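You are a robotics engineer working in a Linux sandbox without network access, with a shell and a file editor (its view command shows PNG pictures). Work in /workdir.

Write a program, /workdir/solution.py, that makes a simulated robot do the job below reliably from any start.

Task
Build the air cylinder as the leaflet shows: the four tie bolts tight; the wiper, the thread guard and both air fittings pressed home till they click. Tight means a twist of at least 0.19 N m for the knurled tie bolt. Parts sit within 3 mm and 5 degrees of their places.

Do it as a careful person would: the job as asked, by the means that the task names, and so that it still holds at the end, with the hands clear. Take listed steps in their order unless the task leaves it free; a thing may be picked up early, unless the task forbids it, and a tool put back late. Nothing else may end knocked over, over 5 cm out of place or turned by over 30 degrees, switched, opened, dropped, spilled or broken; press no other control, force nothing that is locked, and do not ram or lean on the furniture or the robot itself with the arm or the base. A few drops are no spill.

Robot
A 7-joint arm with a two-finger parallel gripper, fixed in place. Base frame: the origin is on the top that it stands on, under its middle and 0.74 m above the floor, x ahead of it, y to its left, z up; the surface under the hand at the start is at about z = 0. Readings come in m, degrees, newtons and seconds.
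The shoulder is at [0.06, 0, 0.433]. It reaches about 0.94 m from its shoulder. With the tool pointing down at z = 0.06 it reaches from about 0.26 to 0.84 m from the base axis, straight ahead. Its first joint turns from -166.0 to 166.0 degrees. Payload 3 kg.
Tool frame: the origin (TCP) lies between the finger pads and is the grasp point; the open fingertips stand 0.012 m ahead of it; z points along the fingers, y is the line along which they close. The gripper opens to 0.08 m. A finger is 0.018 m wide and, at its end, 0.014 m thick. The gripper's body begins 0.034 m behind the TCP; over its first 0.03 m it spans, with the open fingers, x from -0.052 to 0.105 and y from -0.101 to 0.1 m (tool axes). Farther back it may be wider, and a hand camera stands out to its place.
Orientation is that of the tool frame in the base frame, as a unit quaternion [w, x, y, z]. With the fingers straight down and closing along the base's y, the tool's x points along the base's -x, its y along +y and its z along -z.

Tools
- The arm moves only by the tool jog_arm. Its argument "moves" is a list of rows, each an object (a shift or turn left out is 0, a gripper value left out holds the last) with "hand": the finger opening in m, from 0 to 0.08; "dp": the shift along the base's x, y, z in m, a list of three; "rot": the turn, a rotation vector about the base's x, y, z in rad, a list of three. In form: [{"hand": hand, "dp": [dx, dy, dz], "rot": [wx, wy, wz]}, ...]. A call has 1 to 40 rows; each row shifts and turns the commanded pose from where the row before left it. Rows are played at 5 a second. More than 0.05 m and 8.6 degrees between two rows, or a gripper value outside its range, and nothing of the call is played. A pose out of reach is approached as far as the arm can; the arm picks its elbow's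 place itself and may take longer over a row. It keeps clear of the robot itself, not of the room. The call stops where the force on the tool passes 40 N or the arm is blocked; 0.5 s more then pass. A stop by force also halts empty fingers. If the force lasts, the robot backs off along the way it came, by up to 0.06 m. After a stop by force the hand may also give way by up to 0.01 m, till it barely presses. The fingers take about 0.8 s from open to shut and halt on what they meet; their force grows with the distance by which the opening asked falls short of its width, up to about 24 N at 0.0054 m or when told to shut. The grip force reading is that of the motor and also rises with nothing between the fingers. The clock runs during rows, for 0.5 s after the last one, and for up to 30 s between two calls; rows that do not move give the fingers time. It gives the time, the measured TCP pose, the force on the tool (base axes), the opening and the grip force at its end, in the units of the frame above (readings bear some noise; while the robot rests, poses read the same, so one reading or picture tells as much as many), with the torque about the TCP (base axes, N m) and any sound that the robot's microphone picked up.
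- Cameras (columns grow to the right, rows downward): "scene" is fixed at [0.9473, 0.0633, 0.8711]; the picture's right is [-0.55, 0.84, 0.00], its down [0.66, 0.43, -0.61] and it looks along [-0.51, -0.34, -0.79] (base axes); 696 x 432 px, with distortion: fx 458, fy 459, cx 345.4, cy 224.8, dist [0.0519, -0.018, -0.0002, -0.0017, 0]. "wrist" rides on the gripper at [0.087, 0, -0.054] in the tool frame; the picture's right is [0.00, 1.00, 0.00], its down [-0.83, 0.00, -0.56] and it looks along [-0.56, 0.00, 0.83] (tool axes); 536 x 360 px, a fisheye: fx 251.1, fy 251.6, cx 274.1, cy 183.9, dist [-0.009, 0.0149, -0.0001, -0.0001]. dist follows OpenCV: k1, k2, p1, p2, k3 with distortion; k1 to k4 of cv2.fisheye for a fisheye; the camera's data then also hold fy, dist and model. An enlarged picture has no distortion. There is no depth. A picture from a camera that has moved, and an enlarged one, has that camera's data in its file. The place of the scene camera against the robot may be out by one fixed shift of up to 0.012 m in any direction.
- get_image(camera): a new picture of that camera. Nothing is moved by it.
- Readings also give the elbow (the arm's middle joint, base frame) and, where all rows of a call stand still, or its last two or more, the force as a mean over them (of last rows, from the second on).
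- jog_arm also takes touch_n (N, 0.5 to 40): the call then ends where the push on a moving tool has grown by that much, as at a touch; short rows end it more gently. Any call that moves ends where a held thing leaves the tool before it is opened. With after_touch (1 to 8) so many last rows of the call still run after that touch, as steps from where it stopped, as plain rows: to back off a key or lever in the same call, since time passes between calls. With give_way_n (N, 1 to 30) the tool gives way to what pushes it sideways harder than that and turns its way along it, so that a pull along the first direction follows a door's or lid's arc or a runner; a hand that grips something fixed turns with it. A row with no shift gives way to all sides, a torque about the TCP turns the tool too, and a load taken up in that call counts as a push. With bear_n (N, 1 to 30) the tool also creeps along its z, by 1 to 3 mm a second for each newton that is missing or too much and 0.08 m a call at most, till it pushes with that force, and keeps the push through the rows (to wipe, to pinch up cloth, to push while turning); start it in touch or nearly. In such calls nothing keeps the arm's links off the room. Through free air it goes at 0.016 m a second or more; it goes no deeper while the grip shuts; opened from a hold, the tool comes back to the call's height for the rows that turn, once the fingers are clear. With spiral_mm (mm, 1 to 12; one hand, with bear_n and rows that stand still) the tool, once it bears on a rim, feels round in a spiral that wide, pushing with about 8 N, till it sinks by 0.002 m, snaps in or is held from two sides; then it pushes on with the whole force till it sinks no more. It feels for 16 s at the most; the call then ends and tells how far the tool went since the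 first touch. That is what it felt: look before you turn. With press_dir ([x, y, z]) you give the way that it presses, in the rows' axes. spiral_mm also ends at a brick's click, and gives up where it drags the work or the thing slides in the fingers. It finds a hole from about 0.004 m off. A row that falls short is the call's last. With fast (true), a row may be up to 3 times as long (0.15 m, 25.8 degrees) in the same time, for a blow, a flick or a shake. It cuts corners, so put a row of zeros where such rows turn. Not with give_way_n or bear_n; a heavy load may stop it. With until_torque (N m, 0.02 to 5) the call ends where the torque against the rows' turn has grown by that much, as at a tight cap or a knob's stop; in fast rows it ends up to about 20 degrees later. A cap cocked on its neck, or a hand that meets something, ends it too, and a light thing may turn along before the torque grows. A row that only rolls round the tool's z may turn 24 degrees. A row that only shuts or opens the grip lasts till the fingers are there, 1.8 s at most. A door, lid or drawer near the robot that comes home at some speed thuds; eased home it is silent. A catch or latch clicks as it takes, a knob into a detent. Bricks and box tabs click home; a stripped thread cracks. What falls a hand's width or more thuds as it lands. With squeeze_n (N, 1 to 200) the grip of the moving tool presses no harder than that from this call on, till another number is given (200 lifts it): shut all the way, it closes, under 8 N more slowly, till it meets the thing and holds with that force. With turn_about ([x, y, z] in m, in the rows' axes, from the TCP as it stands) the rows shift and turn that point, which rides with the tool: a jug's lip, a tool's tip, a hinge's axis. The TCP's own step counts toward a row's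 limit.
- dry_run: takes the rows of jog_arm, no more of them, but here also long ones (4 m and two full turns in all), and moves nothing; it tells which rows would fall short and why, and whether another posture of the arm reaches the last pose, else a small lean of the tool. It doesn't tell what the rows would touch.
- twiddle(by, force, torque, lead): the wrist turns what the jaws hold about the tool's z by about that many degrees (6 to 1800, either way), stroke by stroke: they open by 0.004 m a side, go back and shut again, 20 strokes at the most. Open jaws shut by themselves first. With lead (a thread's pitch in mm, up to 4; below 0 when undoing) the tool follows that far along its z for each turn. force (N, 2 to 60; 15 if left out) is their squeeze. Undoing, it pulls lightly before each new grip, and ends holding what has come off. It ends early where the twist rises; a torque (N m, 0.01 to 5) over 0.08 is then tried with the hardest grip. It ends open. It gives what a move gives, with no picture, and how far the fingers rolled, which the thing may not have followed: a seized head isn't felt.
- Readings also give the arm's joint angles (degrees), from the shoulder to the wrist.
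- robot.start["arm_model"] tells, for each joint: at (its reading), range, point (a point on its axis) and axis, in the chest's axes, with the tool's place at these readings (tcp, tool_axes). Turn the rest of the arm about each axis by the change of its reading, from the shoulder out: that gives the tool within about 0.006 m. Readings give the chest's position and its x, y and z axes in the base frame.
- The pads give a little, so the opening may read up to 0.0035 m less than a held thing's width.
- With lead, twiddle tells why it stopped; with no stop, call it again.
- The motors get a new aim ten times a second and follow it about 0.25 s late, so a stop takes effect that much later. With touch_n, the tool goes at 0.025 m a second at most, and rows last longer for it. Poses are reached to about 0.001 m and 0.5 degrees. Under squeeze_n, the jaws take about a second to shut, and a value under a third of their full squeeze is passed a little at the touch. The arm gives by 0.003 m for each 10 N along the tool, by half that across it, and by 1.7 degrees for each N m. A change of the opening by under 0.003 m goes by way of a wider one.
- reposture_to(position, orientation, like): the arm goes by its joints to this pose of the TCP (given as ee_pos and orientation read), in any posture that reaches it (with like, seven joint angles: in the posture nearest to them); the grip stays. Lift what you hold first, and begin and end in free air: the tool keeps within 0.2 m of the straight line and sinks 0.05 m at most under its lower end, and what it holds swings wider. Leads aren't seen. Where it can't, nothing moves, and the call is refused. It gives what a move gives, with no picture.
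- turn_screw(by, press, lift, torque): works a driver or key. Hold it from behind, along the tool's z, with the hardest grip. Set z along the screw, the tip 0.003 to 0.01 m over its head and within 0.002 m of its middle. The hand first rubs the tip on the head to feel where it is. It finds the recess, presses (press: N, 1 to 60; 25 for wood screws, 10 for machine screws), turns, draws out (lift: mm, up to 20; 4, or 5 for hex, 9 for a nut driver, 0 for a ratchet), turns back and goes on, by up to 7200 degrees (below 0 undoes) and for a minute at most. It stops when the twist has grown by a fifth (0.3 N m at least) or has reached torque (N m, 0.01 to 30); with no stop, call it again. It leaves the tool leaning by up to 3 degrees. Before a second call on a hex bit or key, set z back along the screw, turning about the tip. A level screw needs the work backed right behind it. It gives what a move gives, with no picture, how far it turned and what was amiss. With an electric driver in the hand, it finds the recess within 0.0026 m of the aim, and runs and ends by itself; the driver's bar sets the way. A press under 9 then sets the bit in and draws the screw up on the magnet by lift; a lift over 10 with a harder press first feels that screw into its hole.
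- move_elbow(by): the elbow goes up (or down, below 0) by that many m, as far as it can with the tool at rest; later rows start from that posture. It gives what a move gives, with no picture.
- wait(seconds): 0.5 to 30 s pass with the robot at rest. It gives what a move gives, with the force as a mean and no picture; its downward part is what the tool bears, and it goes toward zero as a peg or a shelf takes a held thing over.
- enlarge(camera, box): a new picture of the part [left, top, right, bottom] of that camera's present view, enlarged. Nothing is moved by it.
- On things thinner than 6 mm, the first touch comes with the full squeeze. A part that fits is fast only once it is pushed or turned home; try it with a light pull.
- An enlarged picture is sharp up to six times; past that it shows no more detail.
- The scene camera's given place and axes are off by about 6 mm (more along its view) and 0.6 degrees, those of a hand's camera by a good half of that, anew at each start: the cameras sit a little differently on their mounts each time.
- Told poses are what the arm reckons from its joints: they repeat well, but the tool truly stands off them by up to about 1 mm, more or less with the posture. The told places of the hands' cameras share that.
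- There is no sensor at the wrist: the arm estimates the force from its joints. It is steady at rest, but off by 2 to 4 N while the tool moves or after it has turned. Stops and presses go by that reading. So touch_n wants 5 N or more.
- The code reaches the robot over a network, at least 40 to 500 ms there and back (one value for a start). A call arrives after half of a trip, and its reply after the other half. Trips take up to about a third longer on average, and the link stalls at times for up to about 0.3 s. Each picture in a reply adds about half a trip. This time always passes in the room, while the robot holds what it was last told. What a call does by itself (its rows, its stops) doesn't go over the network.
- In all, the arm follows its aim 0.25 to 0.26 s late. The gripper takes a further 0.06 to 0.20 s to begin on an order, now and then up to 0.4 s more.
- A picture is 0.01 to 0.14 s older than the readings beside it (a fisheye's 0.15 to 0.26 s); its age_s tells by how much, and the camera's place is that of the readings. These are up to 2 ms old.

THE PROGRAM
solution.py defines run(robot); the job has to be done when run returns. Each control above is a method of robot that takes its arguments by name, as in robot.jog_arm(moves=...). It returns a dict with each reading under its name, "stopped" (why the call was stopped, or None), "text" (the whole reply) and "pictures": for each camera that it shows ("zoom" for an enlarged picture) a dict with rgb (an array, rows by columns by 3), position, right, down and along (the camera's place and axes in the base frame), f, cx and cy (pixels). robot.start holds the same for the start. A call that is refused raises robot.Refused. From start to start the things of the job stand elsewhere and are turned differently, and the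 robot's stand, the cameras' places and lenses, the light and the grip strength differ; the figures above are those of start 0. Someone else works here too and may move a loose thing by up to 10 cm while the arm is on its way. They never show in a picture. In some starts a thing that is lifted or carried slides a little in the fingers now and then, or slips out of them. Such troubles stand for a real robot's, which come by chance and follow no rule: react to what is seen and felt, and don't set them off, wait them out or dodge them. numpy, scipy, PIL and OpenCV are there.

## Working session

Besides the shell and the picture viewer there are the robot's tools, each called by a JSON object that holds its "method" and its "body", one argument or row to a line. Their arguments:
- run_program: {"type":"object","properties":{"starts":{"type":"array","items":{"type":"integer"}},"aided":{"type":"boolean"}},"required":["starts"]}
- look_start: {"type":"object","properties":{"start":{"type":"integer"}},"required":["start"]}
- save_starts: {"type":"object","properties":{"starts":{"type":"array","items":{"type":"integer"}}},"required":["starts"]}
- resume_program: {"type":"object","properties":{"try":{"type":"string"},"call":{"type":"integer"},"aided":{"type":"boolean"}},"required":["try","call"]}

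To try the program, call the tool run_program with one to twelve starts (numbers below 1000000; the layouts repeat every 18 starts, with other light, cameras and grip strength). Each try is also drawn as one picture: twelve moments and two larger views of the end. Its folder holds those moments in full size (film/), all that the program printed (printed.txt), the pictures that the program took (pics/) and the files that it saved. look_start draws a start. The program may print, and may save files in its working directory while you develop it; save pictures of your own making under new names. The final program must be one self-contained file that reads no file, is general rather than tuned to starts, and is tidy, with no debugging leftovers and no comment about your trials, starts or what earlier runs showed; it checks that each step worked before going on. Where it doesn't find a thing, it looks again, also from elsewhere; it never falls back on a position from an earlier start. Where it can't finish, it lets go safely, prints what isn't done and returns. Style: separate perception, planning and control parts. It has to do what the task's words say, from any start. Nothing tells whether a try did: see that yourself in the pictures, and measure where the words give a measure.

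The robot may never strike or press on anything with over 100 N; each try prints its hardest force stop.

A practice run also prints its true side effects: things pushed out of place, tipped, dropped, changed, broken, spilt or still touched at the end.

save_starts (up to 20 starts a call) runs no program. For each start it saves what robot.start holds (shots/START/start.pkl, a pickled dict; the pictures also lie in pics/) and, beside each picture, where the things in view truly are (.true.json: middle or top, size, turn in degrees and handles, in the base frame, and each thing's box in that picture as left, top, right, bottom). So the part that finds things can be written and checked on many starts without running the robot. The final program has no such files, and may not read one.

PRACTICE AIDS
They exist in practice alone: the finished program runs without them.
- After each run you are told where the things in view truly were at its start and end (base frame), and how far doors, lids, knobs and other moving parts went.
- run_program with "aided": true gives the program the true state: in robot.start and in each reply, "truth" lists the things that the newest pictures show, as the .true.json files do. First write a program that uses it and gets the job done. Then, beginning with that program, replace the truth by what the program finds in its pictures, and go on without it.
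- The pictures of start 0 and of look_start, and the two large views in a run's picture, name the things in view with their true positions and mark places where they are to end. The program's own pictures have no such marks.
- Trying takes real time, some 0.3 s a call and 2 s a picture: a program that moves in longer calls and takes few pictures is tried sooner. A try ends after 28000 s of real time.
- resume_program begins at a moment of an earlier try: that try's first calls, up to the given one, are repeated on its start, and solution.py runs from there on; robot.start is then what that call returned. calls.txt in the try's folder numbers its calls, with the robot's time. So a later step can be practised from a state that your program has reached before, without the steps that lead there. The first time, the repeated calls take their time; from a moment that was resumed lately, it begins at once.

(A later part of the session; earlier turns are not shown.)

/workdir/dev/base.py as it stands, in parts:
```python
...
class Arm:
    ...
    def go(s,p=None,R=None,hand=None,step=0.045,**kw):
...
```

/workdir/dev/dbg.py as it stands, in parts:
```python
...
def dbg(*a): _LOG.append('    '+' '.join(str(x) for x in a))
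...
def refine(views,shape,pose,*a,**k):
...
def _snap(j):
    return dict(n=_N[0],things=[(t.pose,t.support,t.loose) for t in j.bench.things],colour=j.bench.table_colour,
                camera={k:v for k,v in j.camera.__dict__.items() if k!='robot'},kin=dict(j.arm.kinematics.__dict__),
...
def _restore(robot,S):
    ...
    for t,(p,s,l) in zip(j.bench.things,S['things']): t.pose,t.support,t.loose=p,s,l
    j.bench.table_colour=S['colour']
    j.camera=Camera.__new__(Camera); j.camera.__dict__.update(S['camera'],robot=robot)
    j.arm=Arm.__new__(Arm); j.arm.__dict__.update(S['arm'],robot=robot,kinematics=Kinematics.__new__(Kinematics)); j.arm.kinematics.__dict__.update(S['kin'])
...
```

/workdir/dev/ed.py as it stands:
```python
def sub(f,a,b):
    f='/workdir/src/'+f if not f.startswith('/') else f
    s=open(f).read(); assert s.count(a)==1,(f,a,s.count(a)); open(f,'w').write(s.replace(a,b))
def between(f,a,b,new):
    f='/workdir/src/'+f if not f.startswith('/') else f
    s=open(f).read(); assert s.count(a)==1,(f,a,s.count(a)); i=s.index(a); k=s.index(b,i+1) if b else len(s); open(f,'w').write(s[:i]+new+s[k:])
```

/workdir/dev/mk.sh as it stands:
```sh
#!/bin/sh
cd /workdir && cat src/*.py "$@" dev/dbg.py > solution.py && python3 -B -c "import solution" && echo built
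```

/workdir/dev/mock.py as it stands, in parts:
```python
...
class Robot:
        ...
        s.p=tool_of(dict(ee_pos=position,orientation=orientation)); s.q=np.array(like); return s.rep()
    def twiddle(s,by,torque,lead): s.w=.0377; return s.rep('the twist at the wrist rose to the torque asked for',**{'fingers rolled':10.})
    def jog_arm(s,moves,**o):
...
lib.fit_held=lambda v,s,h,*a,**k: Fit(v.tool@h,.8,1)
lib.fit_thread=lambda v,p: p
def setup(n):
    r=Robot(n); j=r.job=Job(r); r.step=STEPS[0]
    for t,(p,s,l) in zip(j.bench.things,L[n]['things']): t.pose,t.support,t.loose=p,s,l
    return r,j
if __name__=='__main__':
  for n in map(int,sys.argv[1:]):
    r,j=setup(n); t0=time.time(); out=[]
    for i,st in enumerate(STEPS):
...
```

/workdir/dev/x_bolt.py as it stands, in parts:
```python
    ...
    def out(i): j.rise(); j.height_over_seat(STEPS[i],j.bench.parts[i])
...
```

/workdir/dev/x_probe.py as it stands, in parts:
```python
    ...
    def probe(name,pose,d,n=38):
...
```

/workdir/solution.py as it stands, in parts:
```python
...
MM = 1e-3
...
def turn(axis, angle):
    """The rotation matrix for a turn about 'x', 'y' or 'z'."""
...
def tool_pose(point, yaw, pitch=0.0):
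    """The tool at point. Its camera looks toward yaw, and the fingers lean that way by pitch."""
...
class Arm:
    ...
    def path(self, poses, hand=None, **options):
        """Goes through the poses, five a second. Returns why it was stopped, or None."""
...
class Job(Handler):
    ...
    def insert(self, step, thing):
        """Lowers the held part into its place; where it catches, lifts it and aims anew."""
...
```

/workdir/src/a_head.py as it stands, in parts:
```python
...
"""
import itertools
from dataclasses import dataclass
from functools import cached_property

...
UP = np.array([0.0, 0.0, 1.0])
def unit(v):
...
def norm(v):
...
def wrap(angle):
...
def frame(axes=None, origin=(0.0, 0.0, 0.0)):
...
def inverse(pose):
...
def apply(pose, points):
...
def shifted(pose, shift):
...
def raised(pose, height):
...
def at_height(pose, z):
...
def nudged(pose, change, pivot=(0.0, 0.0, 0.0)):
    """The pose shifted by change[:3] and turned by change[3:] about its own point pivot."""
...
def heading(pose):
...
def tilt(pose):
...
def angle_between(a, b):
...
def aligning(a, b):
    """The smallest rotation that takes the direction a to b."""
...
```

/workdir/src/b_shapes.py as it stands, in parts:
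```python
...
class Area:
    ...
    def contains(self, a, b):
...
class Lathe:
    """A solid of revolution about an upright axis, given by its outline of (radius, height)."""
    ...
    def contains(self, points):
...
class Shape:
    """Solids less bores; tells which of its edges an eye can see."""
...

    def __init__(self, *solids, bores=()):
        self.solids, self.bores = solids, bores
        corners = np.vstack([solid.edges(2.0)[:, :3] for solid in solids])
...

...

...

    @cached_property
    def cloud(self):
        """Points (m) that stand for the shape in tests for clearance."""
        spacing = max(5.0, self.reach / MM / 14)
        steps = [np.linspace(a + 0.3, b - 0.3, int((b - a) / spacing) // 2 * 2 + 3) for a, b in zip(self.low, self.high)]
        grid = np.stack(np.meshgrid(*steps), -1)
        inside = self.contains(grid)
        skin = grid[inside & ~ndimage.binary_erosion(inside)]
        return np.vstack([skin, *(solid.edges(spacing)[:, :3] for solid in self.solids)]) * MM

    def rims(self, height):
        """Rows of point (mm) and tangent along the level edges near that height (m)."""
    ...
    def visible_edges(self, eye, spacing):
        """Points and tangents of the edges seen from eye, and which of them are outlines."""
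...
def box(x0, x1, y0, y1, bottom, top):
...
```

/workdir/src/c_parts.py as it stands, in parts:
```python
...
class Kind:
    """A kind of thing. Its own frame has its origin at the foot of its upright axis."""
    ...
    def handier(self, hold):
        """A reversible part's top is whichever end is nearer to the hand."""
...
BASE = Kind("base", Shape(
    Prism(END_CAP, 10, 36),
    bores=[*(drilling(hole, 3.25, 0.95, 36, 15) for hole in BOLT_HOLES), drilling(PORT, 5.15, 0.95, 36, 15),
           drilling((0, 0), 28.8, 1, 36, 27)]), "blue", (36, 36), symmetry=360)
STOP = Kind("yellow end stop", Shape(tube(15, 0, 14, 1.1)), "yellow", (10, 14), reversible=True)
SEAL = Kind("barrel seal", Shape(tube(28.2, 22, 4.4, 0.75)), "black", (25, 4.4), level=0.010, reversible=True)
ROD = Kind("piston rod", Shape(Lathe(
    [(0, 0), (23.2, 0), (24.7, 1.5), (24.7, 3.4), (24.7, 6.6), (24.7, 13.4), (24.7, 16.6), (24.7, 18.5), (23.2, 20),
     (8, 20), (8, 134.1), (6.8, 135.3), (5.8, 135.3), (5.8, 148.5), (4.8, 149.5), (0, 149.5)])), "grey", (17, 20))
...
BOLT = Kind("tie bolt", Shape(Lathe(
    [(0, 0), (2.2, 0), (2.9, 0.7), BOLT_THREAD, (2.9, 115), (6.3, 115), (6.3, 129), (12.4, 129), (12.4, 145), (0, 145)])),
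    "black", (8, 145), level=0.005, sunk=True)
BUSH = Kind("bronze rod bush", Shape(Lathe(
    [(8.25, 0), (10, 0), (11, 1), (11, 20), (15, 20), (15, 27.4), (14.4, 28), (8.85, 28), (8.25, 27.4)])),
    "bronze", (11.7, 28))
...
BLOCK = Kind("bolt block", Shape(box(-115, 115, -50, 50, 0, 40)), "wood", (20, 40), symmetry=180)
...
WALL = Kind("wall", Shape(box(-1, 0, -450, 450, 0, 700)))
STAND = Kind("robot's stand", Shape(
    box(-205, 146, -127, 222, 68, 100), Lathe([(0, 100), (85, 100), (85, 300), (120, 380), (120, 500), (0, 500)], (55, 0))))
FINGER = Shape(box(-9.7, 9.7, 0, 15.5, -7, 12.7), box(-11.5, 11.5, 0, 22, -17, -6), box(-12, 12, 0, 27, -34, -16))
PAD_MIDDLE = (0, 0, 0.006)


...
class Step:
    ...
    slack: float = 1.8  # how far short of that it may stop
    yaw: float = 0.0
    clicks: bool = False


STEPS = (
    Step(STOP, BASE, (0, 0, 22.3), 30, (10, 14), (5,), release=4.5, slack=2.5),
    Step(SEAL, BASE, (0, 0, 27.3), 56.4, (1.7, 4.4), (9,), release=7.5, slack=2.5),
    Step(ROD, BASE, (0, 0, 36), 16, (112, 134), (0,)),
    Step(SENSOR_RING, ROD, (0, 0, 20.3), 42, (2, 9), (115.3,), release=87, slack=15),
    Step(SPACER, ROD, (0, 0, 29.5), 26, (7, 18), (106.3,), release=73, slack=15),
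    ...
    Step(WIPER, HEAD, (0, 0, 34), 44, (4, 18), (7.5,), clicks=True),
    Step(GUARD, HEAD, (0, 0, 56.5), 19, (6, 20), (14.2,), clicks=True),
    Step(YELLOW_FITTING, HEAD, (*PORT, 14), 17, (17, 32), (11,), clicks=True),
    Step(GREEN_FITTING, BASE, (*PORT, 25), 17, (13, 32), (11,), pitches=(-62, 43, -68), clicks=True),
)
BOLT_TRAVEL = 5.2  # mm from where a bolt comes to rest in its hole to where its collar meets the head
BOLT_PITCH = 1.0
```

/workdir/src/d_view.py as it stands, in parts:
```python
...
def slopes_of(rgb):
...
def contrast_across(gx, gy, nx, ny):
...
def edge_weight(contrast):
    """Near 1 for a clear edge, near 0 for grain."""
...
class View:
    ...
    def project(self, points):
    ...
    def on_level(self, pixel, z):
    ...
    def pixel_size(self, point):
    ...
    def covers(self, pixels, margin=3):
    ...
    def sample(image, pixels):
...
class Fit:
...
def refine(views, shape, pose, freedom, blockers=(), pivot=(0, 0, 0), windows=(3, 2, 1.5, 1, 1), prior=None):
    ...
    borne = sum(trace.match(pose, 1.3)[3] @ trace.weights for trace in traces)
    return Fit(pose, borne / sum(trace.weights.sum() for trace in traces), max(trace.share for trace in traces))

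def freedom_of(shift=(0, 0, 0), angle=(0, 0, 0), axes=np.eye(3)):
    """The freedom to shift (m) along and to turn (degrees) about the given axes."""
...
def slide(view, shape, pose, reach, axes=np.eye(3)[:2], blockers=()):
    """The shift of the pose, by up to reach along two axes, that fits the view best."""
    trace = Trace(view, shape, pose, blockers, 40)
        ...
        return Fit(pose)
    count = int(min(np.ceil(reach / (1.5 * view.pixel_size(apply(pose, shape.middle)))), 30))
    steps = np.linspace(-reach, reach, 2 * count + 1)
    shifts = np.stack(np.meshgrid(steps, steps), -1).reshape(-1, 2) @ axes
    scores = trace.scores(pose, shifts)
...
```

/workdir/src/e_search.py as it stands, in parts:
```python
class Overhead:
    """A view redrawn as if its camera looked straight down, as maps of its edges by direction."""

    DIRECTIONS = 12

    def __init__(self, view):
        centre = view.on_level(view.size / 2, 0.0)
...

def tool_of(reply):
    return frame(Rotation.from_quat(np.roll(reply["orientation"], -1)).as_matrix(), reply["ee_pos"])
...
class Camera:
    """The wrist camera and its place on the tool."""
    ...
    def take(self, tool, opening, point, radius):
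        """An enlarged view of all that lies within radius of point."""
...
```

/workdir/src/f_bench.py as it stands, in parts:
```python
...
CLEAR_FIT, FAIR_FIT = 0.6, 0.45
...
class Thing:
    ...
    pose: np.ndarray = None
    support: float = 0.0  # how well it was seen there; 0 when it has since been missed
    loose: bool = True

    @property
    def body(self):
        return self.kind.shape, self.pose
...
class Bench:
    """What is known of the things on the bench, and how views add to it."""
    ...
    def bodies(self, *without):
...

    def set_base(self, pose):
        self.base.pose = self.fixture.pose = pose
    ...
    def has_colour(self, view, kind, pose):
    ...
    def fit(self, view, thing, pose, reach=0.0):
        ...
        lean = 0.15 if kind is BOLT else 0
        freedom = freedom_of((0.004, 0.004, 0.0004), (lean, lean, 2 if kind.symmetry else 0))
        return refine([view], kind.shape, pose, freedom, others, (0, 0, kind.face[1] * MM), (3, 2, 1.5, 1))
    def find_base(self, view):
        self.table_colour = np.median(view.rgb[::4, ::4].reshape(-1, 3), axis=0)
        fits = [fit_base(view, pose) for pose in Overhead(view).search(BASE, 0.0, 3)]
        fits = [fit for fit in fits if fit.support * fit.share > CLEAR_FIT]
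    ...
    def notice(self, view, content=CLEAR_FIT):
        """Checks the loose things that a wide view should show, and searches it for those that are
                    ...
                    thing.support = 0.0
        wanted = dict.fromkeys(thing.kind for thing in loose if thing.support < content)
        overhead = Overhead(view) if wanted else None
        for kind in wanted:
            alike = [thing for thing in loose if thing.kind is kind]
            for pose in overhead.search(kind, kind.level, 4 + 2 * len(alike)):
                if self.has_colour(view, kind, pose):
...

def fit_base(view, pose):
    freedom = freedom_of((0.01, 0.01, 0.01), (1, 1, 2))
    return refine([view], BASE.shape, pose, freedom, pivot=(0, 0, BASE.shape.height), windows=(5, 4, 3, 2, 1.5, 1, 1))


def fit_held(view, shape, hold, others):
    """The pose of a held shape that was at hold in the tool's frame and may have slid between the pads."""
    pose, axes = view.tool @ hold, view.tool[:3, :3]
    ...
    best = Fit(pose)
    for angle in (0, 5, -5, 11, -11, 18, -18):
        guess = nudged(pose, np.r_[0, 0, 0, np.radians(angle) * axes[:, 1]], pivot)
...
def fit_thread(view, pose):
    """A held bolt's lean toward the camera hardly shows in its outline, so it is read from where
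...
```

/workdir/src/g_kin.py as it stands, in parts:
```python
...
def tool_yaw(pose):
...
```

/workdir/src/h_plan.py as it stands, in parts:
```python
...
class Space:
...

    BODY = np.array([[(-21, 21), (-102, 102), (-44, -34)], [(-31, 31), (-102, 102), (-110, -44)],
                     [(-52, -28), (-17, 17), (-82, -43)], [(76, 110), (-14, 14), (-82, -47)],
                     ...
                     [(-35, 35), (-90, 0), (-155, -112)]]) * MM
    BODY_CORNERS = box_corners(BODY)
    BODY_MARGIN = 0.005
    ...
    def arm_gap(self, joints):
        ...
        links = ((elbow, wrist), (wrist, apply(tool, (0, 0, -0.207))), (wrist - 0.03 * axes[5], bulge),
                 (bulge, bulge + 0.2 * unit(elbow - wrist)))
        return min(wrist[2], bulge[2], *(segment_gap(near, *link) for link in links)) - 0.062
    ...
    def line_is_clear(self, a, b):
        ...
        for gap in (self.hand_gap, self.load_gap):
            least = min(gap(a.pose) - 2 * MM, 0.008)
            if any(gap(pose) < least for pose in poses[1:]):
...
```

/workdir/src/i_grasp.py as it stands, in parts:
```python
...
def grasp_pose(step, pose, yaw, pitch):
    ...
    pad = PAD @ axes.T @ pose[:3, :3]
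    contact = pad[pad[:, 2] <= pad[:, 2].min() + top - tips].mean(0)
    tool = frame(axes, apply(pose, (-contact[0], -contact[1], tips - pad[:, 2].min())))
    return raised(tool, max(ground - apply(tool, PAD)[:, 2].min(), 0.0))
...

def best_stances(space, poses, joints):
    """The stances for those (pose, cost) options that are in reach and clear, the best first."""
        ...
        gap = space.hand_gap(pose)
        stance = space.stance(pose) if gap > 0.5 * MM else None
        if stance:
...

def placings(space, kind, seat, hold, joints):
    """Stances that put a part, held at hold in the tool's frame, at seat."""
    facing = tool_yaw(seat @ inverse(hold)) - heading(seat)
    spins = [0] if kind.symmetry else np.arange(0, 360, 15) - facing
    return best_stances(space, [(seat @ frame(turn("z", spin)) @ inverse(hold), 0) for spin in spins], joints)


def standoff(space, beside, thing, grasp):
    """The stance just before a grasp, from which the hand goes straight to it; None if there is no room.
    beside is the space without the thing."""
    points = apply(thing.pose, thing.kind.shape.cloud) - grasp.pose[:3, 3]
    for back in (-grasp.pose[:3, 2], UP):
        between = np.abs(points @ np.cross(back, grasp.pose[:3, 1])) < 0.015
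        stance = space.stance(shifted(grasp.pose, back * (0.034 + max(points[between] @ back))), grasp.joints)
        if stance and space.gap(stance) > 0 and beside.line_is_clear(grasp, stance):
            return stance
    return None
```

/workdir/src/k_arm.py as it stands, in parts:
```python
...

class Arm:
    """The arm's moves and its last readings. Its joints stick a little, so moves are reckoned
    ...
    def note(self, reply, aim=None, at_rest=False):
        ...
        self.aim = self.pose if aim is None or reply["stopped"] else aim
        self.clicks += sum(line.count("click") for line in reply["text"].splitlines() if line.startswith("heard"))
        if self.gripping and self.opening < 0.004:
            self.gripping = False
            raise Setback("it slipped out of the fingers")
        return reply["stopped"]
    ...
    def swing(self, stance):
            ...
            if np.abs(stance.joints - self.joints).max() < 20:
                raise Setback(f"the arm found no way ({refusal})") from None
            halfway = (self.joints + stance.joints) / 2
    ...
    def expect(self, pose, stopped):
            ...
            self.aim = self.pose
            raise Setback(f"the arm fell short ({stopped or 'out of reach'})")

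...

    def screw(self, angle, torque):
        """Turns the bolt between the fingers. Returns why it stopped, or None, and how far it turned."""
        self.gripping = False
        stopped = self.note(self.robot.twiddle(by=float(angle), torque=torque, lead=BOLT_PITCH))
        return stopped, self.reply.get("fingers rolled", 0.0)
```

```bash
cd /workdir && python3 dev/by.py 009_start3 | cut -c1-230; grep -h twiddle runs/009_start3/log.txt | head -1 | cut -c1-100; python3 dev/by.py 011_start0 | cut -c1-200; grep -h "hand=0.0 " runs/0*_start0/log.txt | sed 's/.* w=/w=/' | head -16 | tr '\n' ' '
```

```text
291 twiddle by=1800  523.1 p=[363.4, 297.0, 279.6]   STOPPED<the grip shut on nothing> | heard: thud | hardest press of base, trunk or arm so far: 46 N | stops so far: 2 | fingers rolled: 0.0 | strokes: 0         [0.296, 0.364, 0.
323 twiddle by=1800  643.7 p=[295.8, 364.0, 173.0]   | hardest press of base, trunk or arm so far: 46 N | stops so far: 2 | fingers rolled: 1140.0 | strokes: 7      [0.296, 0.364, 0.1] -76.0
324 twiddle by=1800  706.7 p=[295.9, 364.3, 172.7]   | hardest press of base, trunk or arm so far: 46 N | stops so far: 2 | fingers rolled: 900.0 | strokes: 6      [0.296, 0.364, 0.097] 104.0
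325 twiddle by=1800  768.4 p=[296.1, 363.8, 171.4]   STOPPED<it turns too hard, or the strokes slip, at about 0.2 N m> | hardest press of base, trunk or arm so far: 46 N | stops so far: 2 | fingers rolled: 646.0 | strokes: 6      
      [0.296, 0.296, 0.103] -51.0
354 twiddle by=1800  878.1 p=[295.7, 296.2, 173.5]   | hardest press of base, trunk or arm so far: 46 N | stops so far: 2 | fingers rolled: 910.0 | strokes: 6      [0.296, 0.296, 0.101] 124.0
355 twiddle by=1800  938.9 p=[296.0, 296.7, 170.8]   STOPPED<the twist   rose  > | hardest press of base, trunk or arm so far: 46 N | stops so far: 2 | fingers rolled: 461.0 | strokes: 7         [0.296, 0.296, 0.099] -25.0
385 twiddle by=1800  1006.2 p=[362.7, 367.2, 284.5]   STOPPED<the grip shut on nothing> | heard: thud | hardest press of base, trunk or arm so far: 46 N | stops so far: 2 | fingers rolled: 120.0 | strokes: 2   
291 twiddle by=1800 torque=0.25 lead=1.0 -> t=523.1 p=[363.4, 297.0, 279.6] F=[1.5, 3.4, -5.1] w=0.0
      [0.396, -0.364, 0.103] -165.0
      [0.464, -0.296, 0.103] -137.0
      [0.396, -0.296, 0.103] -75.0
      [0.464, -0.364, 0.103] -121.0
305 twiddle by=1800.0  498.8 p=[397.1, -364.6, 172.2]   | fingers rolled: 960.0 | strokes: 6      [0.396, -0.364, 0.1] -45.0
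306 twiddle by=1062.1  559.6 p=[396.3, -364.3, 171.5]   | fingers rolled: 900.0 | strokes: 6      [0.396, -0.364, 0.098] 133.0
307 twiddle by=162.1  583.3 p=[396.5, -364.4, 170.6]   | fingers rolled: 162.0 | strokes: 3      [0.396, -0.364, 0.097] -30.0
w=28.6 g=23.9 w=55.2 g=23.5 w=15.8 g=24.0 w=41.2 g=23.7 w=24.6 g=23.5 w=30.5 g=23.9 w=56.8 g=24.1 w=35.8 g=24.3 w=23.7 g=23.8 w=24.2 g=24.2 w=23.9 g=24.0 w=23.9 g=23.9 w=29.4 g=23.9 w=42.1 g=23.9 w=18.1 g=24.0 w=16.2 g=24.3 
```

```bash
cd /workdir && python3 - <<'E'
import sys; sys.path.insert(0,'dev')
from ed import *
between('/workdir/dev/x_probe.py',"    # yaw y:","    _MISC['probe']",'''    r.jog_arm(moves=[{"hand":0.0}])
    for yaw in (0,179):
      for lat in (28,70):
        for zr in (33,35,37,40,44,50,58,66,76,90,110):
            probe(f'x-edge yaw{yaw}lat{lat} z{zr}',tool_pose((.146+.04,.217+lat*MM,.1-zr*MM),yaw),(-1,0,0))
      for lat in (8,12,14,16,18,20,23): probe(f'x-edge side{yaw} lat{lat}',tool_pose((.146+(.06 if yaw else .125),.217+lat*MM,.01),yaw),(-1 if yaw else -3,0,0))
    for zr in (40,44,48,52,60,70,90,105,110,115,120,130): probe(f'x-edge bump z{zr}',tool_pose((.146+.062,.217,.1-zr*MM),179),(-1,0,0))
    for zr in (-10,-6,0,6,12,20,28): probe(f'x-edge finger z{zr}',tool_pose((.146+.03,.2,.1-zr*MM),0),(-1,0,0))
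    for b in (-60,-30,0,30):
        for z in (.08,.12,.18):
            d=turn('z',b)[:,0]; probe(f'col b{b} z{z}',tool_pose((.06,0,z)+.17*d,b,-38),-1.5*d)
''')
E
dev/mk.sh && cat dev/x_probe.py >> solution.py
```

```text
built
```

{"method": "run_program", "body": {
  "starts": [4],
  "aided": true
}}

```text
start 4: the program ran to its end; ended at 39 s after 90 calls; force stops 0; side effects: none; picture: runs/014_start4/film.png
truly, at the start (base frame, m): barrel seal middle [0.25, 0.558, 0.012], turned -88.0 degrees; yellow end stop middle [0.168, 0.667, 0.007], turned 170.0 degrees; cylinder barrel middle [0.375, 0.686, 0.045], turned 100.0 degrees; piston rod middle [0.065, 0.697, 0.075], turned 5.0 degrees; sensor ring middle [0.476, 0.52, 0.005], turned 53.0 degrees; stroke spacer middle [0.372, 0.605, 0.009], turned 93.0 degrees; bumper ring middle [0.548, 0.621, 0.005], turned -50.0 degrees; cylinder head middle [0.127, 0.333, 0.021], turned 50.0 degrees; bronze rod bush middle [0.331, 0.186, 0.014], turned -78.0 degrees; knurled tie bolt middle [0.454, 0.202, 0.077], turned -82.0 degrees; knurled tie bolt middle [0.461, 0.14, 0.077], turned -82.0 degrees; knurled tie bolt middle [0.47, 0.083, 0.077], turned -82.0 degrees; knurled tie bolt middle [0.477, 0.021, 0.077], turned -82.0 degrees; rod wiper middle [0.191, 0.007, 0.009], turned 0.0 degrees; red thread guard middle [0.15, 0.567, 0.01], turned 2.0 degrees; green air fitting middle [0.399, 0.164, 0.045], turned -82.0 degrees
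truly, at the end (base frame, m): barrel seal middle [0.25, 0.558, 0.012], turned -88.0 degrees; yellow end stop middle [0.168, 0.667, 0.007], turned 170.0 degrees; cylinder barrel middle [0.375, 0.686, 0.045], turned 100.0 degrees; piston rod middle [0.065, 0.697, 0.075], turned 5.0 degrees; sensor ring middle [0.476, 0.52, 0.005], turned 53.0 degrees; stroke spacer middle [0.372, 0.605, 0.009], turned 93.0 degrees; bumper ring middle [0.548, 0.621, 0.005], turned -50.0 degrees; cylinder head middle [0.127, 0.333, 0.021], turned 50.0 degrees; bronze rod bush middle [0.331, 0.186, 0.014], turned -78.0 degrees; knurled tie bolt middle [0.454, 0.202, 0.077], turned -82.0 degrees; knurled tie bolt middle [0.461, 0.14, 0.077], turned -82.0 degrees; knurled tie bolt middle [0.47, 0.083, 0.077], turned -82.0 degrees; knurled tie bolt middle [0.477, 0.021, 0.077], turned -82.0 degrees; rod wiper middle [0.191, 0.007, 0.009], turned 0.0 degrees; red thread guard middle [0.15, 0.567, 0.01], turned 2.0 degrees; green air fitting middle [0.399, 0.164, 0.045], turned -82.0 degrees
```

```bash
cd /workdir && python3 dev/pr.py 014_start4
```

```text
 x-edge yaw0lat28: z33 18.0 | z35 19.0 | z37 20.0 | z40 20.0 | z44 21.0 | z50 22.0 | z58 23.0 | z66 24.0 | z76 25.0 | z90 29.0 | z110 39.0 | 
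 x-edge yaw0lat70: z33 18.0 | z35 19.0 | z37 20.0 | z40 21.0 | z44 21.0 | z50 22.0 | z58 23.0 | z66 24.0 | z76 25.0 | z90 30.0 | z110 34.0 | 
 x-edge side0: lat8 112.0 | lat12 109.0 | lat14 30.0 | lat16 30.0 | lat18 30.0 | lat20 30.0 | lat23 30.0 | 
 x-edge yaw179lat28: z33 r2 the arm | z35 r2 the arm | z37 r2 the arm | z40 r2 the arm | z44 r2 the arm | z50 r2 the arm | z58 r2 the arm | z66 r2 the arm | z76 r2 the arm | z90 r2 the arm | z110 r2 the arm | 
 x-edge yaw179lat70: z33 19.0 | z35 21.0 | z37 21.0 | z40 22.0 | z44 22.0 | z50 22.0 | z58 22.0 | z66 22.0 | z76 22.0 | z90 22.0 | z110 22.0 | 
 x-edge side179: lat8 r1 the arm | lat12 r1 the arm | lat14 r2 the arm | lat16 r2 the arm | lat18 free | lat20 free | lat23 r2 joint 4 | 
 x-edge bump: z40 r1 the arm | z44 r1 the arm | z48 r1 the arm | z52 r1 the arm | z60 r1 the arm | z70 r1 the arm | z90 r1 the arm | z105 r1 the arm | z110 r1 the arm | z115 r1 the arm | z120 r1 the arm | z130 r1 the arm | 
 x-edge finger: z-10 r1 the arm | z-6 r1 the arm | z0 r1 the arm | z6 r1 the arm | z12 r1 the arm | z20 r1 the arm | z28 r1 the arm | 
 col b-60: z0.08 r1 the arm | z0.12 r1 the arm | z0.18 r1 the arm | 
 col b-30: z0.08 r1 the arm | z0.12 r1 the arm | z0.18 r1 the arm | 
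 col b0: z0.08 61.0 | z0.12 48.0 | z0.18 31.0 | 
 col b30: z0.08 42.6 | z0.12 32.2 | z0.18 21.8 | 
```

```bash
cd /workdir && cp -r src dev/src_011 && python3 - <<'E'
import sys; sys.path.insert(0,'dev')
from ed import *
# shapes
sub('b_shapes.py','''    def __init__(self, *solids, bores=()):
        self.solids, self.bores = solids, bores''','''    def __init__(self, *solids, bores=(), grain=None):
        self.solids, self.bores, self.grain = solids, bores, grain''')
sub('b_shapes.py','spacing = max(5.0, self.reach / MM / 14)','spacing = self.grain or max(5.0, self.reach / MM / 14)')
sub('b_shapes.py','''    def rims(self, height):''','''    @cached_property
    def rests(self):
        """The poses in which it can lie on level ground, with its middle over the origin."""
        heights = np.array([-((self.cloud - self.cloud.mean(0)) @ turn("y", angle)[2]).min() for angle in range(181)])
        stable = np.flatnonzero(heights == ndimage.minimum_filter1d(heights, 21, mode="mirror"))
        poses = [frame(turn("y", angle)) @ frame(None, -self.middle) for angle in stable]
        return [raised(pose, -apply(pose, self.cloud)[:, 2].min()) for pose in poses]

    def rims(self, height):''')
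# parts
between('c_parts.py','STAND = Kind(','FINGER = ','''STAND = Kind("robot's stand", Shape(
    box(-205, 147, -127, 217, 66, 101), Lathe([(0, 100), (30, 100), (30, 800), (0, 800)], (-160, 180)),
    Lathe([(0, 100), (106, 100), (106, 130), (106, 155), (106, 180), (106, 205), (88, 290), (120, 380), (120, 500), (0, 500)],
          (60, 0)), grain=12))
''')
sub('c_parts.py','''    yaw: float = 0.0
    clicks: bool = False
''','''    headroom: float = 22.0  # how far over the first rim it is aimed
    overhang: float = 0.0  # how far ahead of the pads' middle it is held
    yaw: float = 0.0
    clicks: bool = False
''')
sub('c_parts.py','(0, 0, 56.5), 19, (6, 20), (14.2,)','(0, 0, 57.1), 19, (6, 20), (13.6,)')
sub('c_parts.py','17, (13, 32), (11,), pitches=(-62, 43, -68), clicks=True)','17, (19, 32), (11,), pitches=(-57, -63, -69, -75), headroom=10, overhang=4.5, clicks=True)')
sub('c_parts.py','BOLT_TRAVEL = 5.2  # mm from where a bolt comes to rest in its hole to where its collar meets the head','BOLT_TRAVEL = 6.08  # mm of thread from where a bolt comes to rest in its hole to where it is tight')
# views
sub('d_view.py','''    support: float = 0.0
    share: float = 0.0
''','''    support: float = 0.0  # the share of its edges in sight that the pictures bear out
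    share: float = 0.0  # the share of its edges that nothing hides
    evidence: float = 0.0  # grows with the number of edges that are borne out
''')
sub('d_view.py','''    return Fit(pose, borne / sum(trace.weights.sum() for trace in traces), max(trace.share for trace in traces))''',
'''    total = sum(trace.weights.sum() for trace in traces)
    return Fit(pose, borne / total, max(trace.share for trace in traces), borne - 0.35 * total)''')
between('e_search.py','    def __init__(self, view):','def tool_of','''    def __init__(self, view, ignored=()):
        centre = view.on_level(view.size / 2, 0.0)
        self.eye, self.cell = view.eye, max(view.pixel_size(centre), 0.8 * MM)
        corners = np.array([view.on_level(view.size * corner, 0.0) for corner in np.ndindex(2, 2)])
        corners = np.clip(corners, centre - 350 * self.cell, centre + 350 * self.cell)
        x, y = np.meshgrid(*(np.arange(corners[:, i].min(), corners[:, i].max(), self.cell) for i in (0, 1)))
        self.grid = np.dstack([x, y, 0 * x])
        pixels = view.project(self.grid)
        slopes, covered = slopes_of(view.sample(view.rgb, pixels)), np.uint8(view.covers(pixels))
        for shape, pose in ignored:
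            outline = cv2.convexHull(np.int32(self.cells_of(apply(pose, shape.cloud))))
            cv2.polylines(cv2.fillConvexPoly(covered, outline, 0), [outline], True, 0, 5)
        self.maps = []
        for angle in np.arange(self.DIRECTIONS) * np.pi / self.DIRECTIONS:
            weight = edge_weight(contrast_across(*slopes, float(np.cos(angle)), float(np.sin(angle))) / 2)
            self.maps.append(np.pad(np.uint16(255 * cv2.GaussianBlur(weight, (0, 0), 0.7) * covered), self.BORDER))

    def cells_of(self, points):
        """The columns and rows at which points appear."""
        rays = points - self.eye
        return ((self.eye + rays * self.eye[2] / np.maximum(-rays[:, 2:], 0.01) - self.grid[0, 0]) / self.cell)[:, :2]

    def match(self, patterns, count):
        """Slides patterns of edges over the maps. Each has a yaw, the rows and columns where it holds, and its
        points' offsets and tangents. Returns the points on the table and the yaws of the best matches."""
        best, best_yaw = np.zeros(self.grid.shape[:2], np.uint16), np.zeros(self.grid.shape[:2])
        for yaw, tile, offsets, tangents in patterns:
            score = np.zeros_like(best[tile])
            corners = np.clip(np.round(offsets).astype(int), -self.BORDER, self.BORDER) + self.BORDER
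            directions = np.round((np.arctan2(tangents[:, 1], tangents[:, 0]) / np.pi + 0.5) * self.DIRECTIONS).astype(int)
            for (x, y), direction in zip(corners + (tile[1].start, tile[0].start), directions % self.DIRECTIONS):
                score += self.maps[direction][y:y + score.shape[0], x:x + score.shape[1]]
            best_yaw[tile][score > best[tile]] = yaw
            best[tile] = np.maximum(best[tile], score)
        for _ in range(count):
            row, col = np.unravel_index(np.argmax(best), best.shape)
            yield self.grid[row, col], best_yaw[row, col]
            cv2.circle(best, (int(col), int(row)), 10, 0, -1)

    def search(self, kind, count):
        """The upright poses at which the rims of that kind's face are best borne out."""
        rims, whole = kind.shape.rims(kind.face[1] * MM), (slice(0, None), slice(0, None))
        nearer = 1 - (kind.level + kind.face[1] * MM) / self.eye[2]
        patterns = ((yaw, whole, rims[:, :3] @ turn("z", yaw)[:2].T * MM / nearer / self.cell, rims[:, 3:] @ turn("z", yaw).T)
                    for yaw in np.arange(0, max(kind.symmetry, 1), min(4.0, 0.2 / kind.shape.radius)))
        return [at_height(frame(turn("z", yaw), self.eye + (point - self.eye) * nearer), kind.level)
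                for point, yaw in self.match(patterns, count)]

    def search_resting(self, kind, rest, count):
        """The poses, like rest but for place and heading, at which that kind's edges are best borne out."""
        shape, height = kind.shape, apply(rest, kind.shape.middle)[2]
        turns = int(np.ceil(shape.reach / 0.003)) + 2 if kind.symmetry or 20 < tilt(rest) < 160 else 0
        sectors = np.linspace(0, 360, 8 * turns, endpoint=False).reshape(8, -1) if turns else np.zeros((1, 1))

        def pose_at(point, yaw):
            return frame(turn("z", yaw), (point + (self.eye - point) * height / self.eye[2]) * (1, 1, 0)) @ rest

        def patterns():
            rows, cols = (np.array_split(np.arange(size), size // 130 + 1) for size in self.grid.shape[:2])
            for row, col, yaws in itertools.product(rows, cols, sectors):
                tile, centre = (slice(row[0], row[-1] + 1), slice(col[0], col[-1] + 1)), (int(row.mean()), int(col.mean()))
                eye = apply(inverse(pose_at(self.grid[centre], yaws.mean())), self.eye)
                points, tangents, outline = shape.visible_edges(eye, shape.reach / 10)
                ranks = np.cumsum(1 + 2 * outline)
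                chosen = np.searchsorted(ranks, np.linspace(1, ranks[-1], 71))
                for yaw in yaws:
                    pose = pose_at(self.grid[centre], yaw)
                    a, b = (self.cells_of(apply(pose, (points + step * tangents)[chosen])) for step in (0, 1e-4))
                    yield yaw, tile, a - centre[::-1], b - a

        return [pose_at(point, yaw) for point, yaw in self.match(patterns(), count)]


''')
sub('e_search.py','    DIRECTIONS = 12\n','    DIRECTIONS = 12\n    BORDER = 200\n')
# bench
sub('f_bench.py','''    loose: bool = True

''','''    loose: bool = True
    astray: bool = False  # whether it may lie otherwise than it was laid out

''')
sub('f_bench.py','.search(BASE, 0.0, 3)','.search(BASE, 3)')
sub('f_bench.py','''        freedom = freedom_of((0.004, 0.004, 0.0004), (lean, lean, 2 if kind.symmetry else 0))''','''        freedom = freedom_of((0.004, 0.004, 0.0004), (lean, lean, 2 if kind.symmetry or thing.astray else 0))''')
sub('f_bench.py','''        wanted = dict.fromkeys(thing.kind for thing in loose if thing.support < content)
        overhead = Overhead(view) if wanted else None
        for kind in wanted:
            alike = [thing for thing in loose if thing.kind is kind]
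            for pose in overhead.search(kind, kind.level, 4 + 2 * len(alike)):''','''        upright = [thing for thing in loose if not thing.astray]
        wanted = dict.fromkeys(thing.kind for thing in upright if thing.support < content)
        overhead = Overhead(view) if wanted else None
        for kind in wanted:
            alike = [thing for thing in upright if thing.kind is kind]
            for pose in overhead.search(kind, 4 + 2 * len(alike)):''')
sub('f_bench.py','''

def fit_base(view, pose):''','''
    def search_astray(self, view, thing):
        """Fits of a thing that may lie any way up, and on other things too; the best first."""
        kind, fits = thing.kind, []
        known = [other for other in (self.leaflet, *self.parts) if other is not thing and (other.support or not other.loose)]
        overhead = Overhead(view, [other.body for other in known])
        rests = [rest for rest in kind.shape.rests if not (kind.reversible and tilt(rest) > 135)]
        for rest, level in itertools.product(rests, (0.004, 0.038)):
            for pose in overhead.search_resting(kind, raised(rest, level), 6):
                middle = apply(pose, kind.shape.middle)
                rise = self.ground_level(middle) - level
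                pose = shifted(pose, (view.eye - middle) * rise / (view.eye - middle)[2])
                if abs(rise) < 0.012 and self.has_colour(view, kind, pose @ frame(None, (0, 0, -1.5 * MM))):
                    fits.append(self.fit(view, thing, pose, 0.002))
        return sorted((fit for fit in fits if fit.support > 0.4 and fit.share > 0.4), key=lambda fit: -fit.evidence)

    def ground_level(self, point):
        """The height of the surface that a thing would lie on there."""
        for thing in (self.thing(BLOCK), self.base, self.fixture):
            shape = thing.kind.shape
            if thing.pose is not None and shape.solids[0].area.contains(*apply(inverse(thing.pose), point)[:2] / MM):
                return shape.solids[0].top * MM
        return 0.0


def triangulate(views, shape, pose, others):
    """The pose in all six freedoms, from two views, of a shape that the first one shows at pose."""
    sight = unit(apply(pose, shape.middle) - views[0].eye)
    axis = unit(np.cross(sight, pose[:3, 2]))
    poses = [nudged(pose, np.r_[0, 0, 0, axis * np.radians(angle)], shape.middle) for angle in range(-20, 21, 4)]
    guess = max((slide(views[1], shape, pose, 0.02, sight[None], others) for pose in poses), key=lambda fit: fit.support)
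    freedom = freedom_of((0.004, 0.004, 0.004), (4, 4, 4))
    fits = [refine(views, shape, start, freedom, others, shape.middle, (6, 4, 3, 2, 1.5, 1)) for start in (pose, guess.pose)]
    return max(fits, key=lambda fit: fit.evidence)


def fit_base(view, pose):''')
sub('d_view.py','by up to reach along two axes,','by up to reach along one or two axes,')
sub('d_view.py','''shape.middle)))), 30))''','''shape.middle)))), 900 ** (1 / len(axes))))''')
sub('d_view.py','''np.stack(np.meshgrid(steps, steps), -1).reshape(-1, 2) @ axes''','''np.array(list(itertools.product(steps, repeat=len(axes)))) @ axes''')
sub('f_bench.py','for angle in (0, 5, -5, 11, -11, 18, -18):','for angle in sorted(range(-swivel, swivel + 1, 6), key=abs):')
sub('f_bench.py','''def fit_held(view, shape, hold, others):
    """The pose of a held shape that was at hold in the tool's frame and may have slid between the pads."""''','''def fit_held(view, shape, hold, others, swivel):
    """The pose of a held shape that was at hold in the tool's frame, and may since have slid
    between the pads and turned between them by up to swivel."""''')
# planning
between('h_plan.py','    BODY = np.array(','    BODY_CORNERS','''    BODY = np.array([[(-22, 21), (-101, 101), (-46, -33)], [(-23, 26), (-102, 104), (-78, -46)],
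                     [(-23, 35), (-102, 104), (-125, -78)], [(-52, -22), (-17, 17), (-82, -43)],
                     [(76, 98), (-14, 14), (-66, -45)], [(76, 110), (-14, 14), (-82, -55)],
                     [(26, 85), (-10, 10), (-98, -66)], [(-44, 46), (-44, 44), (-210, -100)],
                     [(-35, 35), (-90, 0), (-155, -112)]]) * MM
''')
sub('h_plan.py','''                 (bulge, bulge + 0.2 * unit(elbow - wrist)))''','''                 (bulge, bulge + 0.2 * unit(elbow - wrist)), (elbow - 0.06 * axes[3], elbow + 0.06 * axes[3]),
                 (points[2], points[2] - 0.06 * axes[2]))''')
sub('h_plan.py','least = min(gap(a.pose) - 2 * MM, 0.008)','least = min(gap(a.pose) - MM, 0.008)')
sub('i_grasp.py','''    contact = pad[pad[:, 2] <= pad[:, 2].min() + top - tips].mean(0)
''','''    contact = pad[pad[:, 2] <= pad[:, 2].min() + top - tips].mean(0) + step.overhang * MM * axes[:, 2] @ pose[:3, :3]
''')
sub('i_grasp.py','def best_stances(space, poses, joints):','def best_stances(space, poses, joints, least_gap=0.5 * MM):')
sub('i_grasp.py','if gap > 0.5 * MM else None','if gap > least_gap else None')
between('i_grasp.py','def placings(','def standoff','''def placings(space, kind, seat, hold, joints):
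    """Stances that put a part, held at hold in the tool's frame, at seat; last of all those that only just fit."""
    facing = tool_yaw(seat @ inverse(hold)) - heading(seat)
    for spacing, least_gap in ((15, 0.5 * MM), (1.5, -2 * MM)):
        spins = [0] if kind.symmetry else np.arange(0, 360, spacing) - facing
        yield from best_stances(space, [(seat @ frame(turn("z", spin)) @ inverse(hold), 0) for spin in spins], joints, least_gap)


def free_spot(space, base, near):
    """A point on the table, well within reach, that has room all round."""
    def merit(point):
        room = np.linalg.norm((space.points - point)[:, :2], axis=1).min()
        return min(room, 0.15) - 0.5 * max(abs(space.kinematics.distance(point) - 0.48) - 0.08, 0) - 0.03 * norm(point - near)

    grid = itertools.product(np.arange(-0.12, 0.25, 0.03), np.arange(-0.45, 0.46, 0.03), [0.0])
    return max(apply(base, list(grid)), key=merit)


def set_downs(space, kind, hold, spot, joints):
    """Stances that put a held part down at spot: upright if it stands well and the hand can
    hold it nearly so, or else on its side."""
    for wanted in (90,) if kind.sunk else (0, 90):
        options = []
        for yaw, pitch in itertools.product(range(0, 360, 30), range(-56, 41, 4)):
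            tool = tool_pose(spot, yaw, pitch)
            misfit = abs(tilt(tool @ hold) - wanted)
            if misfit < (45 if wanted else 18):
                points = apply(tool @ hold, kind.shape.cloud)
                options.append((shifted(tool, spot - (*points.mean(0)[:2], points[:, 2].min())), 25 * misfit))
        yield from best_stances(space, options, joints)


''')
sub('k_arm.py','''class Arm:''','''class Hindered(Setback):
    """The arm could not go where it was sent."""


class Arm:''')
sub('k_arm.py','raise Setback(f"the arm found no way','raise Hindered(f"the arm found no way')
sub('k_arm.py','raise Setback(f"the arm fell short','raise Hindered(f"the arm fell short')
sub('k_arm.py','''self.clicks += sum(line.count("click") for line in reply["text"].splitlines() if line.startswith("heard"))''','''self.clicks += len(re.findall(r"^heard.*(?:click|snap)", reply["text"], re.MULTILINE))''')
sub('a_head.py','import itertools\n','import itertools\nimport re\n')
between('k_arm.py','    def screw(self',None,'''    def screw(self, angle, torque):
        """Turns the bolt between the fingers by angle at most. Returns how far the fingers turned,
        and the twist (N m) at which they stopped, or 0 if the bolt still runs freely."""
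        self.gripping = False
        stopped = self.note(self.robot.twiddle(by=float(angle), torque=torque, lead=BOLT_PITCH)) or ""
        slip = re.search(r"at about ([\\d.]+) N m", stopped)
        if stopped and not slip and "twist" not in stopped:
            raise Setback(f"the bolt could not be turned ({stopped})")
        return self.reply.get("fingers rolled", 0.0), float(slip[1]) if slip else torque * bool(stopped)


''')
E
cat > src/l_handler.py <<'E'
def favouring(items, test):
    """First the items that pass the test, then the others."""
    others = []
    for item in items:
        if test(item):
            yield item
        else:
            others.append(item)
    yield from others


def has_moved(before, after):
    return after is not None and (before is None or norm(after[:3, 3] - before[:3, 3]) > 0.012)


class Handler:
    """Travelling, looking, gripping and letting go."""

    CLEAR_HEIGHT = 0.205

    def __init__(self, robot):
        self.arm, self.camera, self.bench = Arm(robot), Camera(robot), Bench()
        self.held, self.hold = None, None
        self.target, self.spoilt = self.arm.pose, []

    def space(self, *without):
        load = (self.held.kind.shape, self.hold) if self.held else None
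        return Space(self.arm.kinematics, self.bench.bodies(self.held, *without), self.arm.opening, load)

    def is_unspoilt(self, stance):
        """Whether the stance differs from all those with which something has gone wrong."""
        return all(norm((stance.pose - pose)[:3, 3]) > 0.04 or angle_between(stance.pose, pose) > 22 for pose in self.spoilt)

    def set_out(self, space, stances, floor=None):
        """Goes to the top of the way down to the first stance that has a route; returns that way."""
        for stance in itertools.islice(favouring(stances, self.is_unspoilt), 20):
            route = space.route(self.arm.stance, stance, floor or self.bench.floor(self.held))
            if route:
                up, down = route
                self.follow(up)
                self.target = stance.pose
                self.arm.swing(down[0])
                return down
        return None

    def follow(self, way):
        for stance in (way or ())[1:]:
            self.arm.move(stance.pose)
        return bool(way)

    def go_to(self, space, stances, floor=None):
        return self.follow(self.set_out(space, stances, floor))

    def withdraw(self):
        """Lifts the hand above all parts."""
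        if not self.follow(self.space().way_up(self.arm.stance, self.CLEAR_HEIGHT)):
            self.arm.line(self.arm.aim @ frame(None, (0, 0, -0.04)), touch_n=10)

    def ready_hand(self, step):
        if abs(self.arm.opening - opening_for(step)) > 2 * MM:
            self.withdraw()
            self.arm.open_hand(opening_for(step))

    def look(self, point, radius):
        self.arm.rest()
        view = self.camera.take(self.arm.pose, self.arm.opening, point, radius)
        if self.held:
            self.held.pose = view.tool @ self.hold
        return view

    def visit(self, point, distance, floor=None, **options):
        space, floor = self.space(), floor or self.bench.floor()
        return self.go_to(space, space.viewpoints(self.camera.mount, point, distance, floor, self.arm.joints, **options), floor)

    def find_base(self):
        """Looks down from where the hand is, and then round about."""
        above = at_height(self.arm.pose, 0.42)
        self.arm.line(above)
        bearing = self.arm.kinematics.bearing(above[:3, 3])
        for yaw, pitch in ((0, -15), (0, 10), (90, 10), (180, 10), (-90, 10)):
            stance = self.space().stance(tool_pose(above[:3, 3], bearing + yaw, pitch))
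            if stance:
                self.arm.swing(stance)
                if self.bench.find_base(self.look(apply(stance.pose, (-0.07, 0, 0.4)), 0.32)):
                    return
        raise Setback("the base was not found")

    def calibrate(self):
        """Learns the camera's mount and the base's pose from views of the base from all sides."""
        base, sightings = self.bench.base, []
        bearing = self.arm.kinematics.bearing(base.middle)
        for yaw, distance in ((-90, 0.24), (0, 0.24), (90, 0.24), (180, 0.24), (135, 0.34), (-45, 0.34),
                              (45, 0.28), (150, 0.28), (-70, 0.28)):
            if self.visit(base.middle, distance, yaws=[bearing + yaw]):
                view = self.look(base.middle, 0.085)
                guesses = [slide(view, BASE.shape, raised(base.pose, z * MM), 0.018) for z in (-6, -2, 2, 6)]
                fit = fit_base(view, max(guesses, key=lambda guess: guess.support).pose)
                if fit.support > 0.5:
                    sightings.append((view, fit.pose))
            if len(sightings) == 6:
                break
        if len(sightings) < 3:
            raise Setback("the base was not seen clearly enough to calibrate the camera")
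        pose, spread = self.camera.calibrate(sightings)
        dbg('calibrated', len(sightings), spread / MM, pose[:3, 3] / MM, heading(pose))
        self.bench.set_base(pose)
        if spread > MM:
            raise Setback("the views of the base disagree")

    def find_leaflet(self):
        for yaw in (180, 160, 200):
            middle = self.bench.leaflet.middle
            if self.visit(middle, 0.42, 0.28, yaws=[heading(self.bench.base.pose) + yaw]):
                if self.bench.find_leaflet(self.look(middle, 0.35)):
                    return

    def overviews(self):
        """Yields wide views that cover the bench between them."""
        kinematics = self.arm.kinematics
        for x, y in ((-0.09, 0), (-0.09, 0.32), (0.16, 0.32), (0.16, 0), (0.16, -0.32), (-0.09, -0.32)):
            point = apply(self.bench.base.pose, (x, y, 0))
            point += max(0.27 - kinematics.distance(point), 0) * turn("z", kinematics.bearing(point))[:, 0]
            if self.visit(point, 0.5, 0.25):
                yield self.look(point, 0.26)

    def views_round(self, point, distance, radius):
        """Yields views of a point from two sides."""
        yaws = np.arange(0, 360, 30)
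        for _ in range(2):
            if self.visit(point, distance, yaws=yaws):
                yaws = tool_yaw(self.arm.aim) + np.arange(90, 271, 30)
                yield self.look(point, radius)

    def seek(self, thing):
        """Looks for a thing round where it last was, and then all over the bench."""
        nearby = self.views_round(thing.middle * (1, 1, 0), 0.36, 0.17) if thing.pose is not None else ()
        for view in itertools.chain(nearby, self.overviews()):
            self.bench.notice(view)
            for fit in self.bench.search_astray(view, thing)[:1] if thing.astray else ():
                self.pinpoint(thing, apply(fit.pose, thing.kind.shape.middle))
            if thing.support:
                return
        thing.astray = True
        raise Setback("it was not found")

    def pinpoint(self, thing, point):
        """Makes out from close by whether a thing that is astray lies near the point, and how."""
        shape, others = thing.kind.shape, self.bench.bodies(thing)
        views = list(self.views_round(point, 0.24, shape.reach + 0.03))
        fits = [triangulate(pair, shape, fit.pose, others) for pair in itertools.permutations(views, 2)
                for fit in self.bench.search_astray(pair[0], thing)[:3]]
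        best = max(fits, key=lambda fit: fit.evidence, default=Fit(None))
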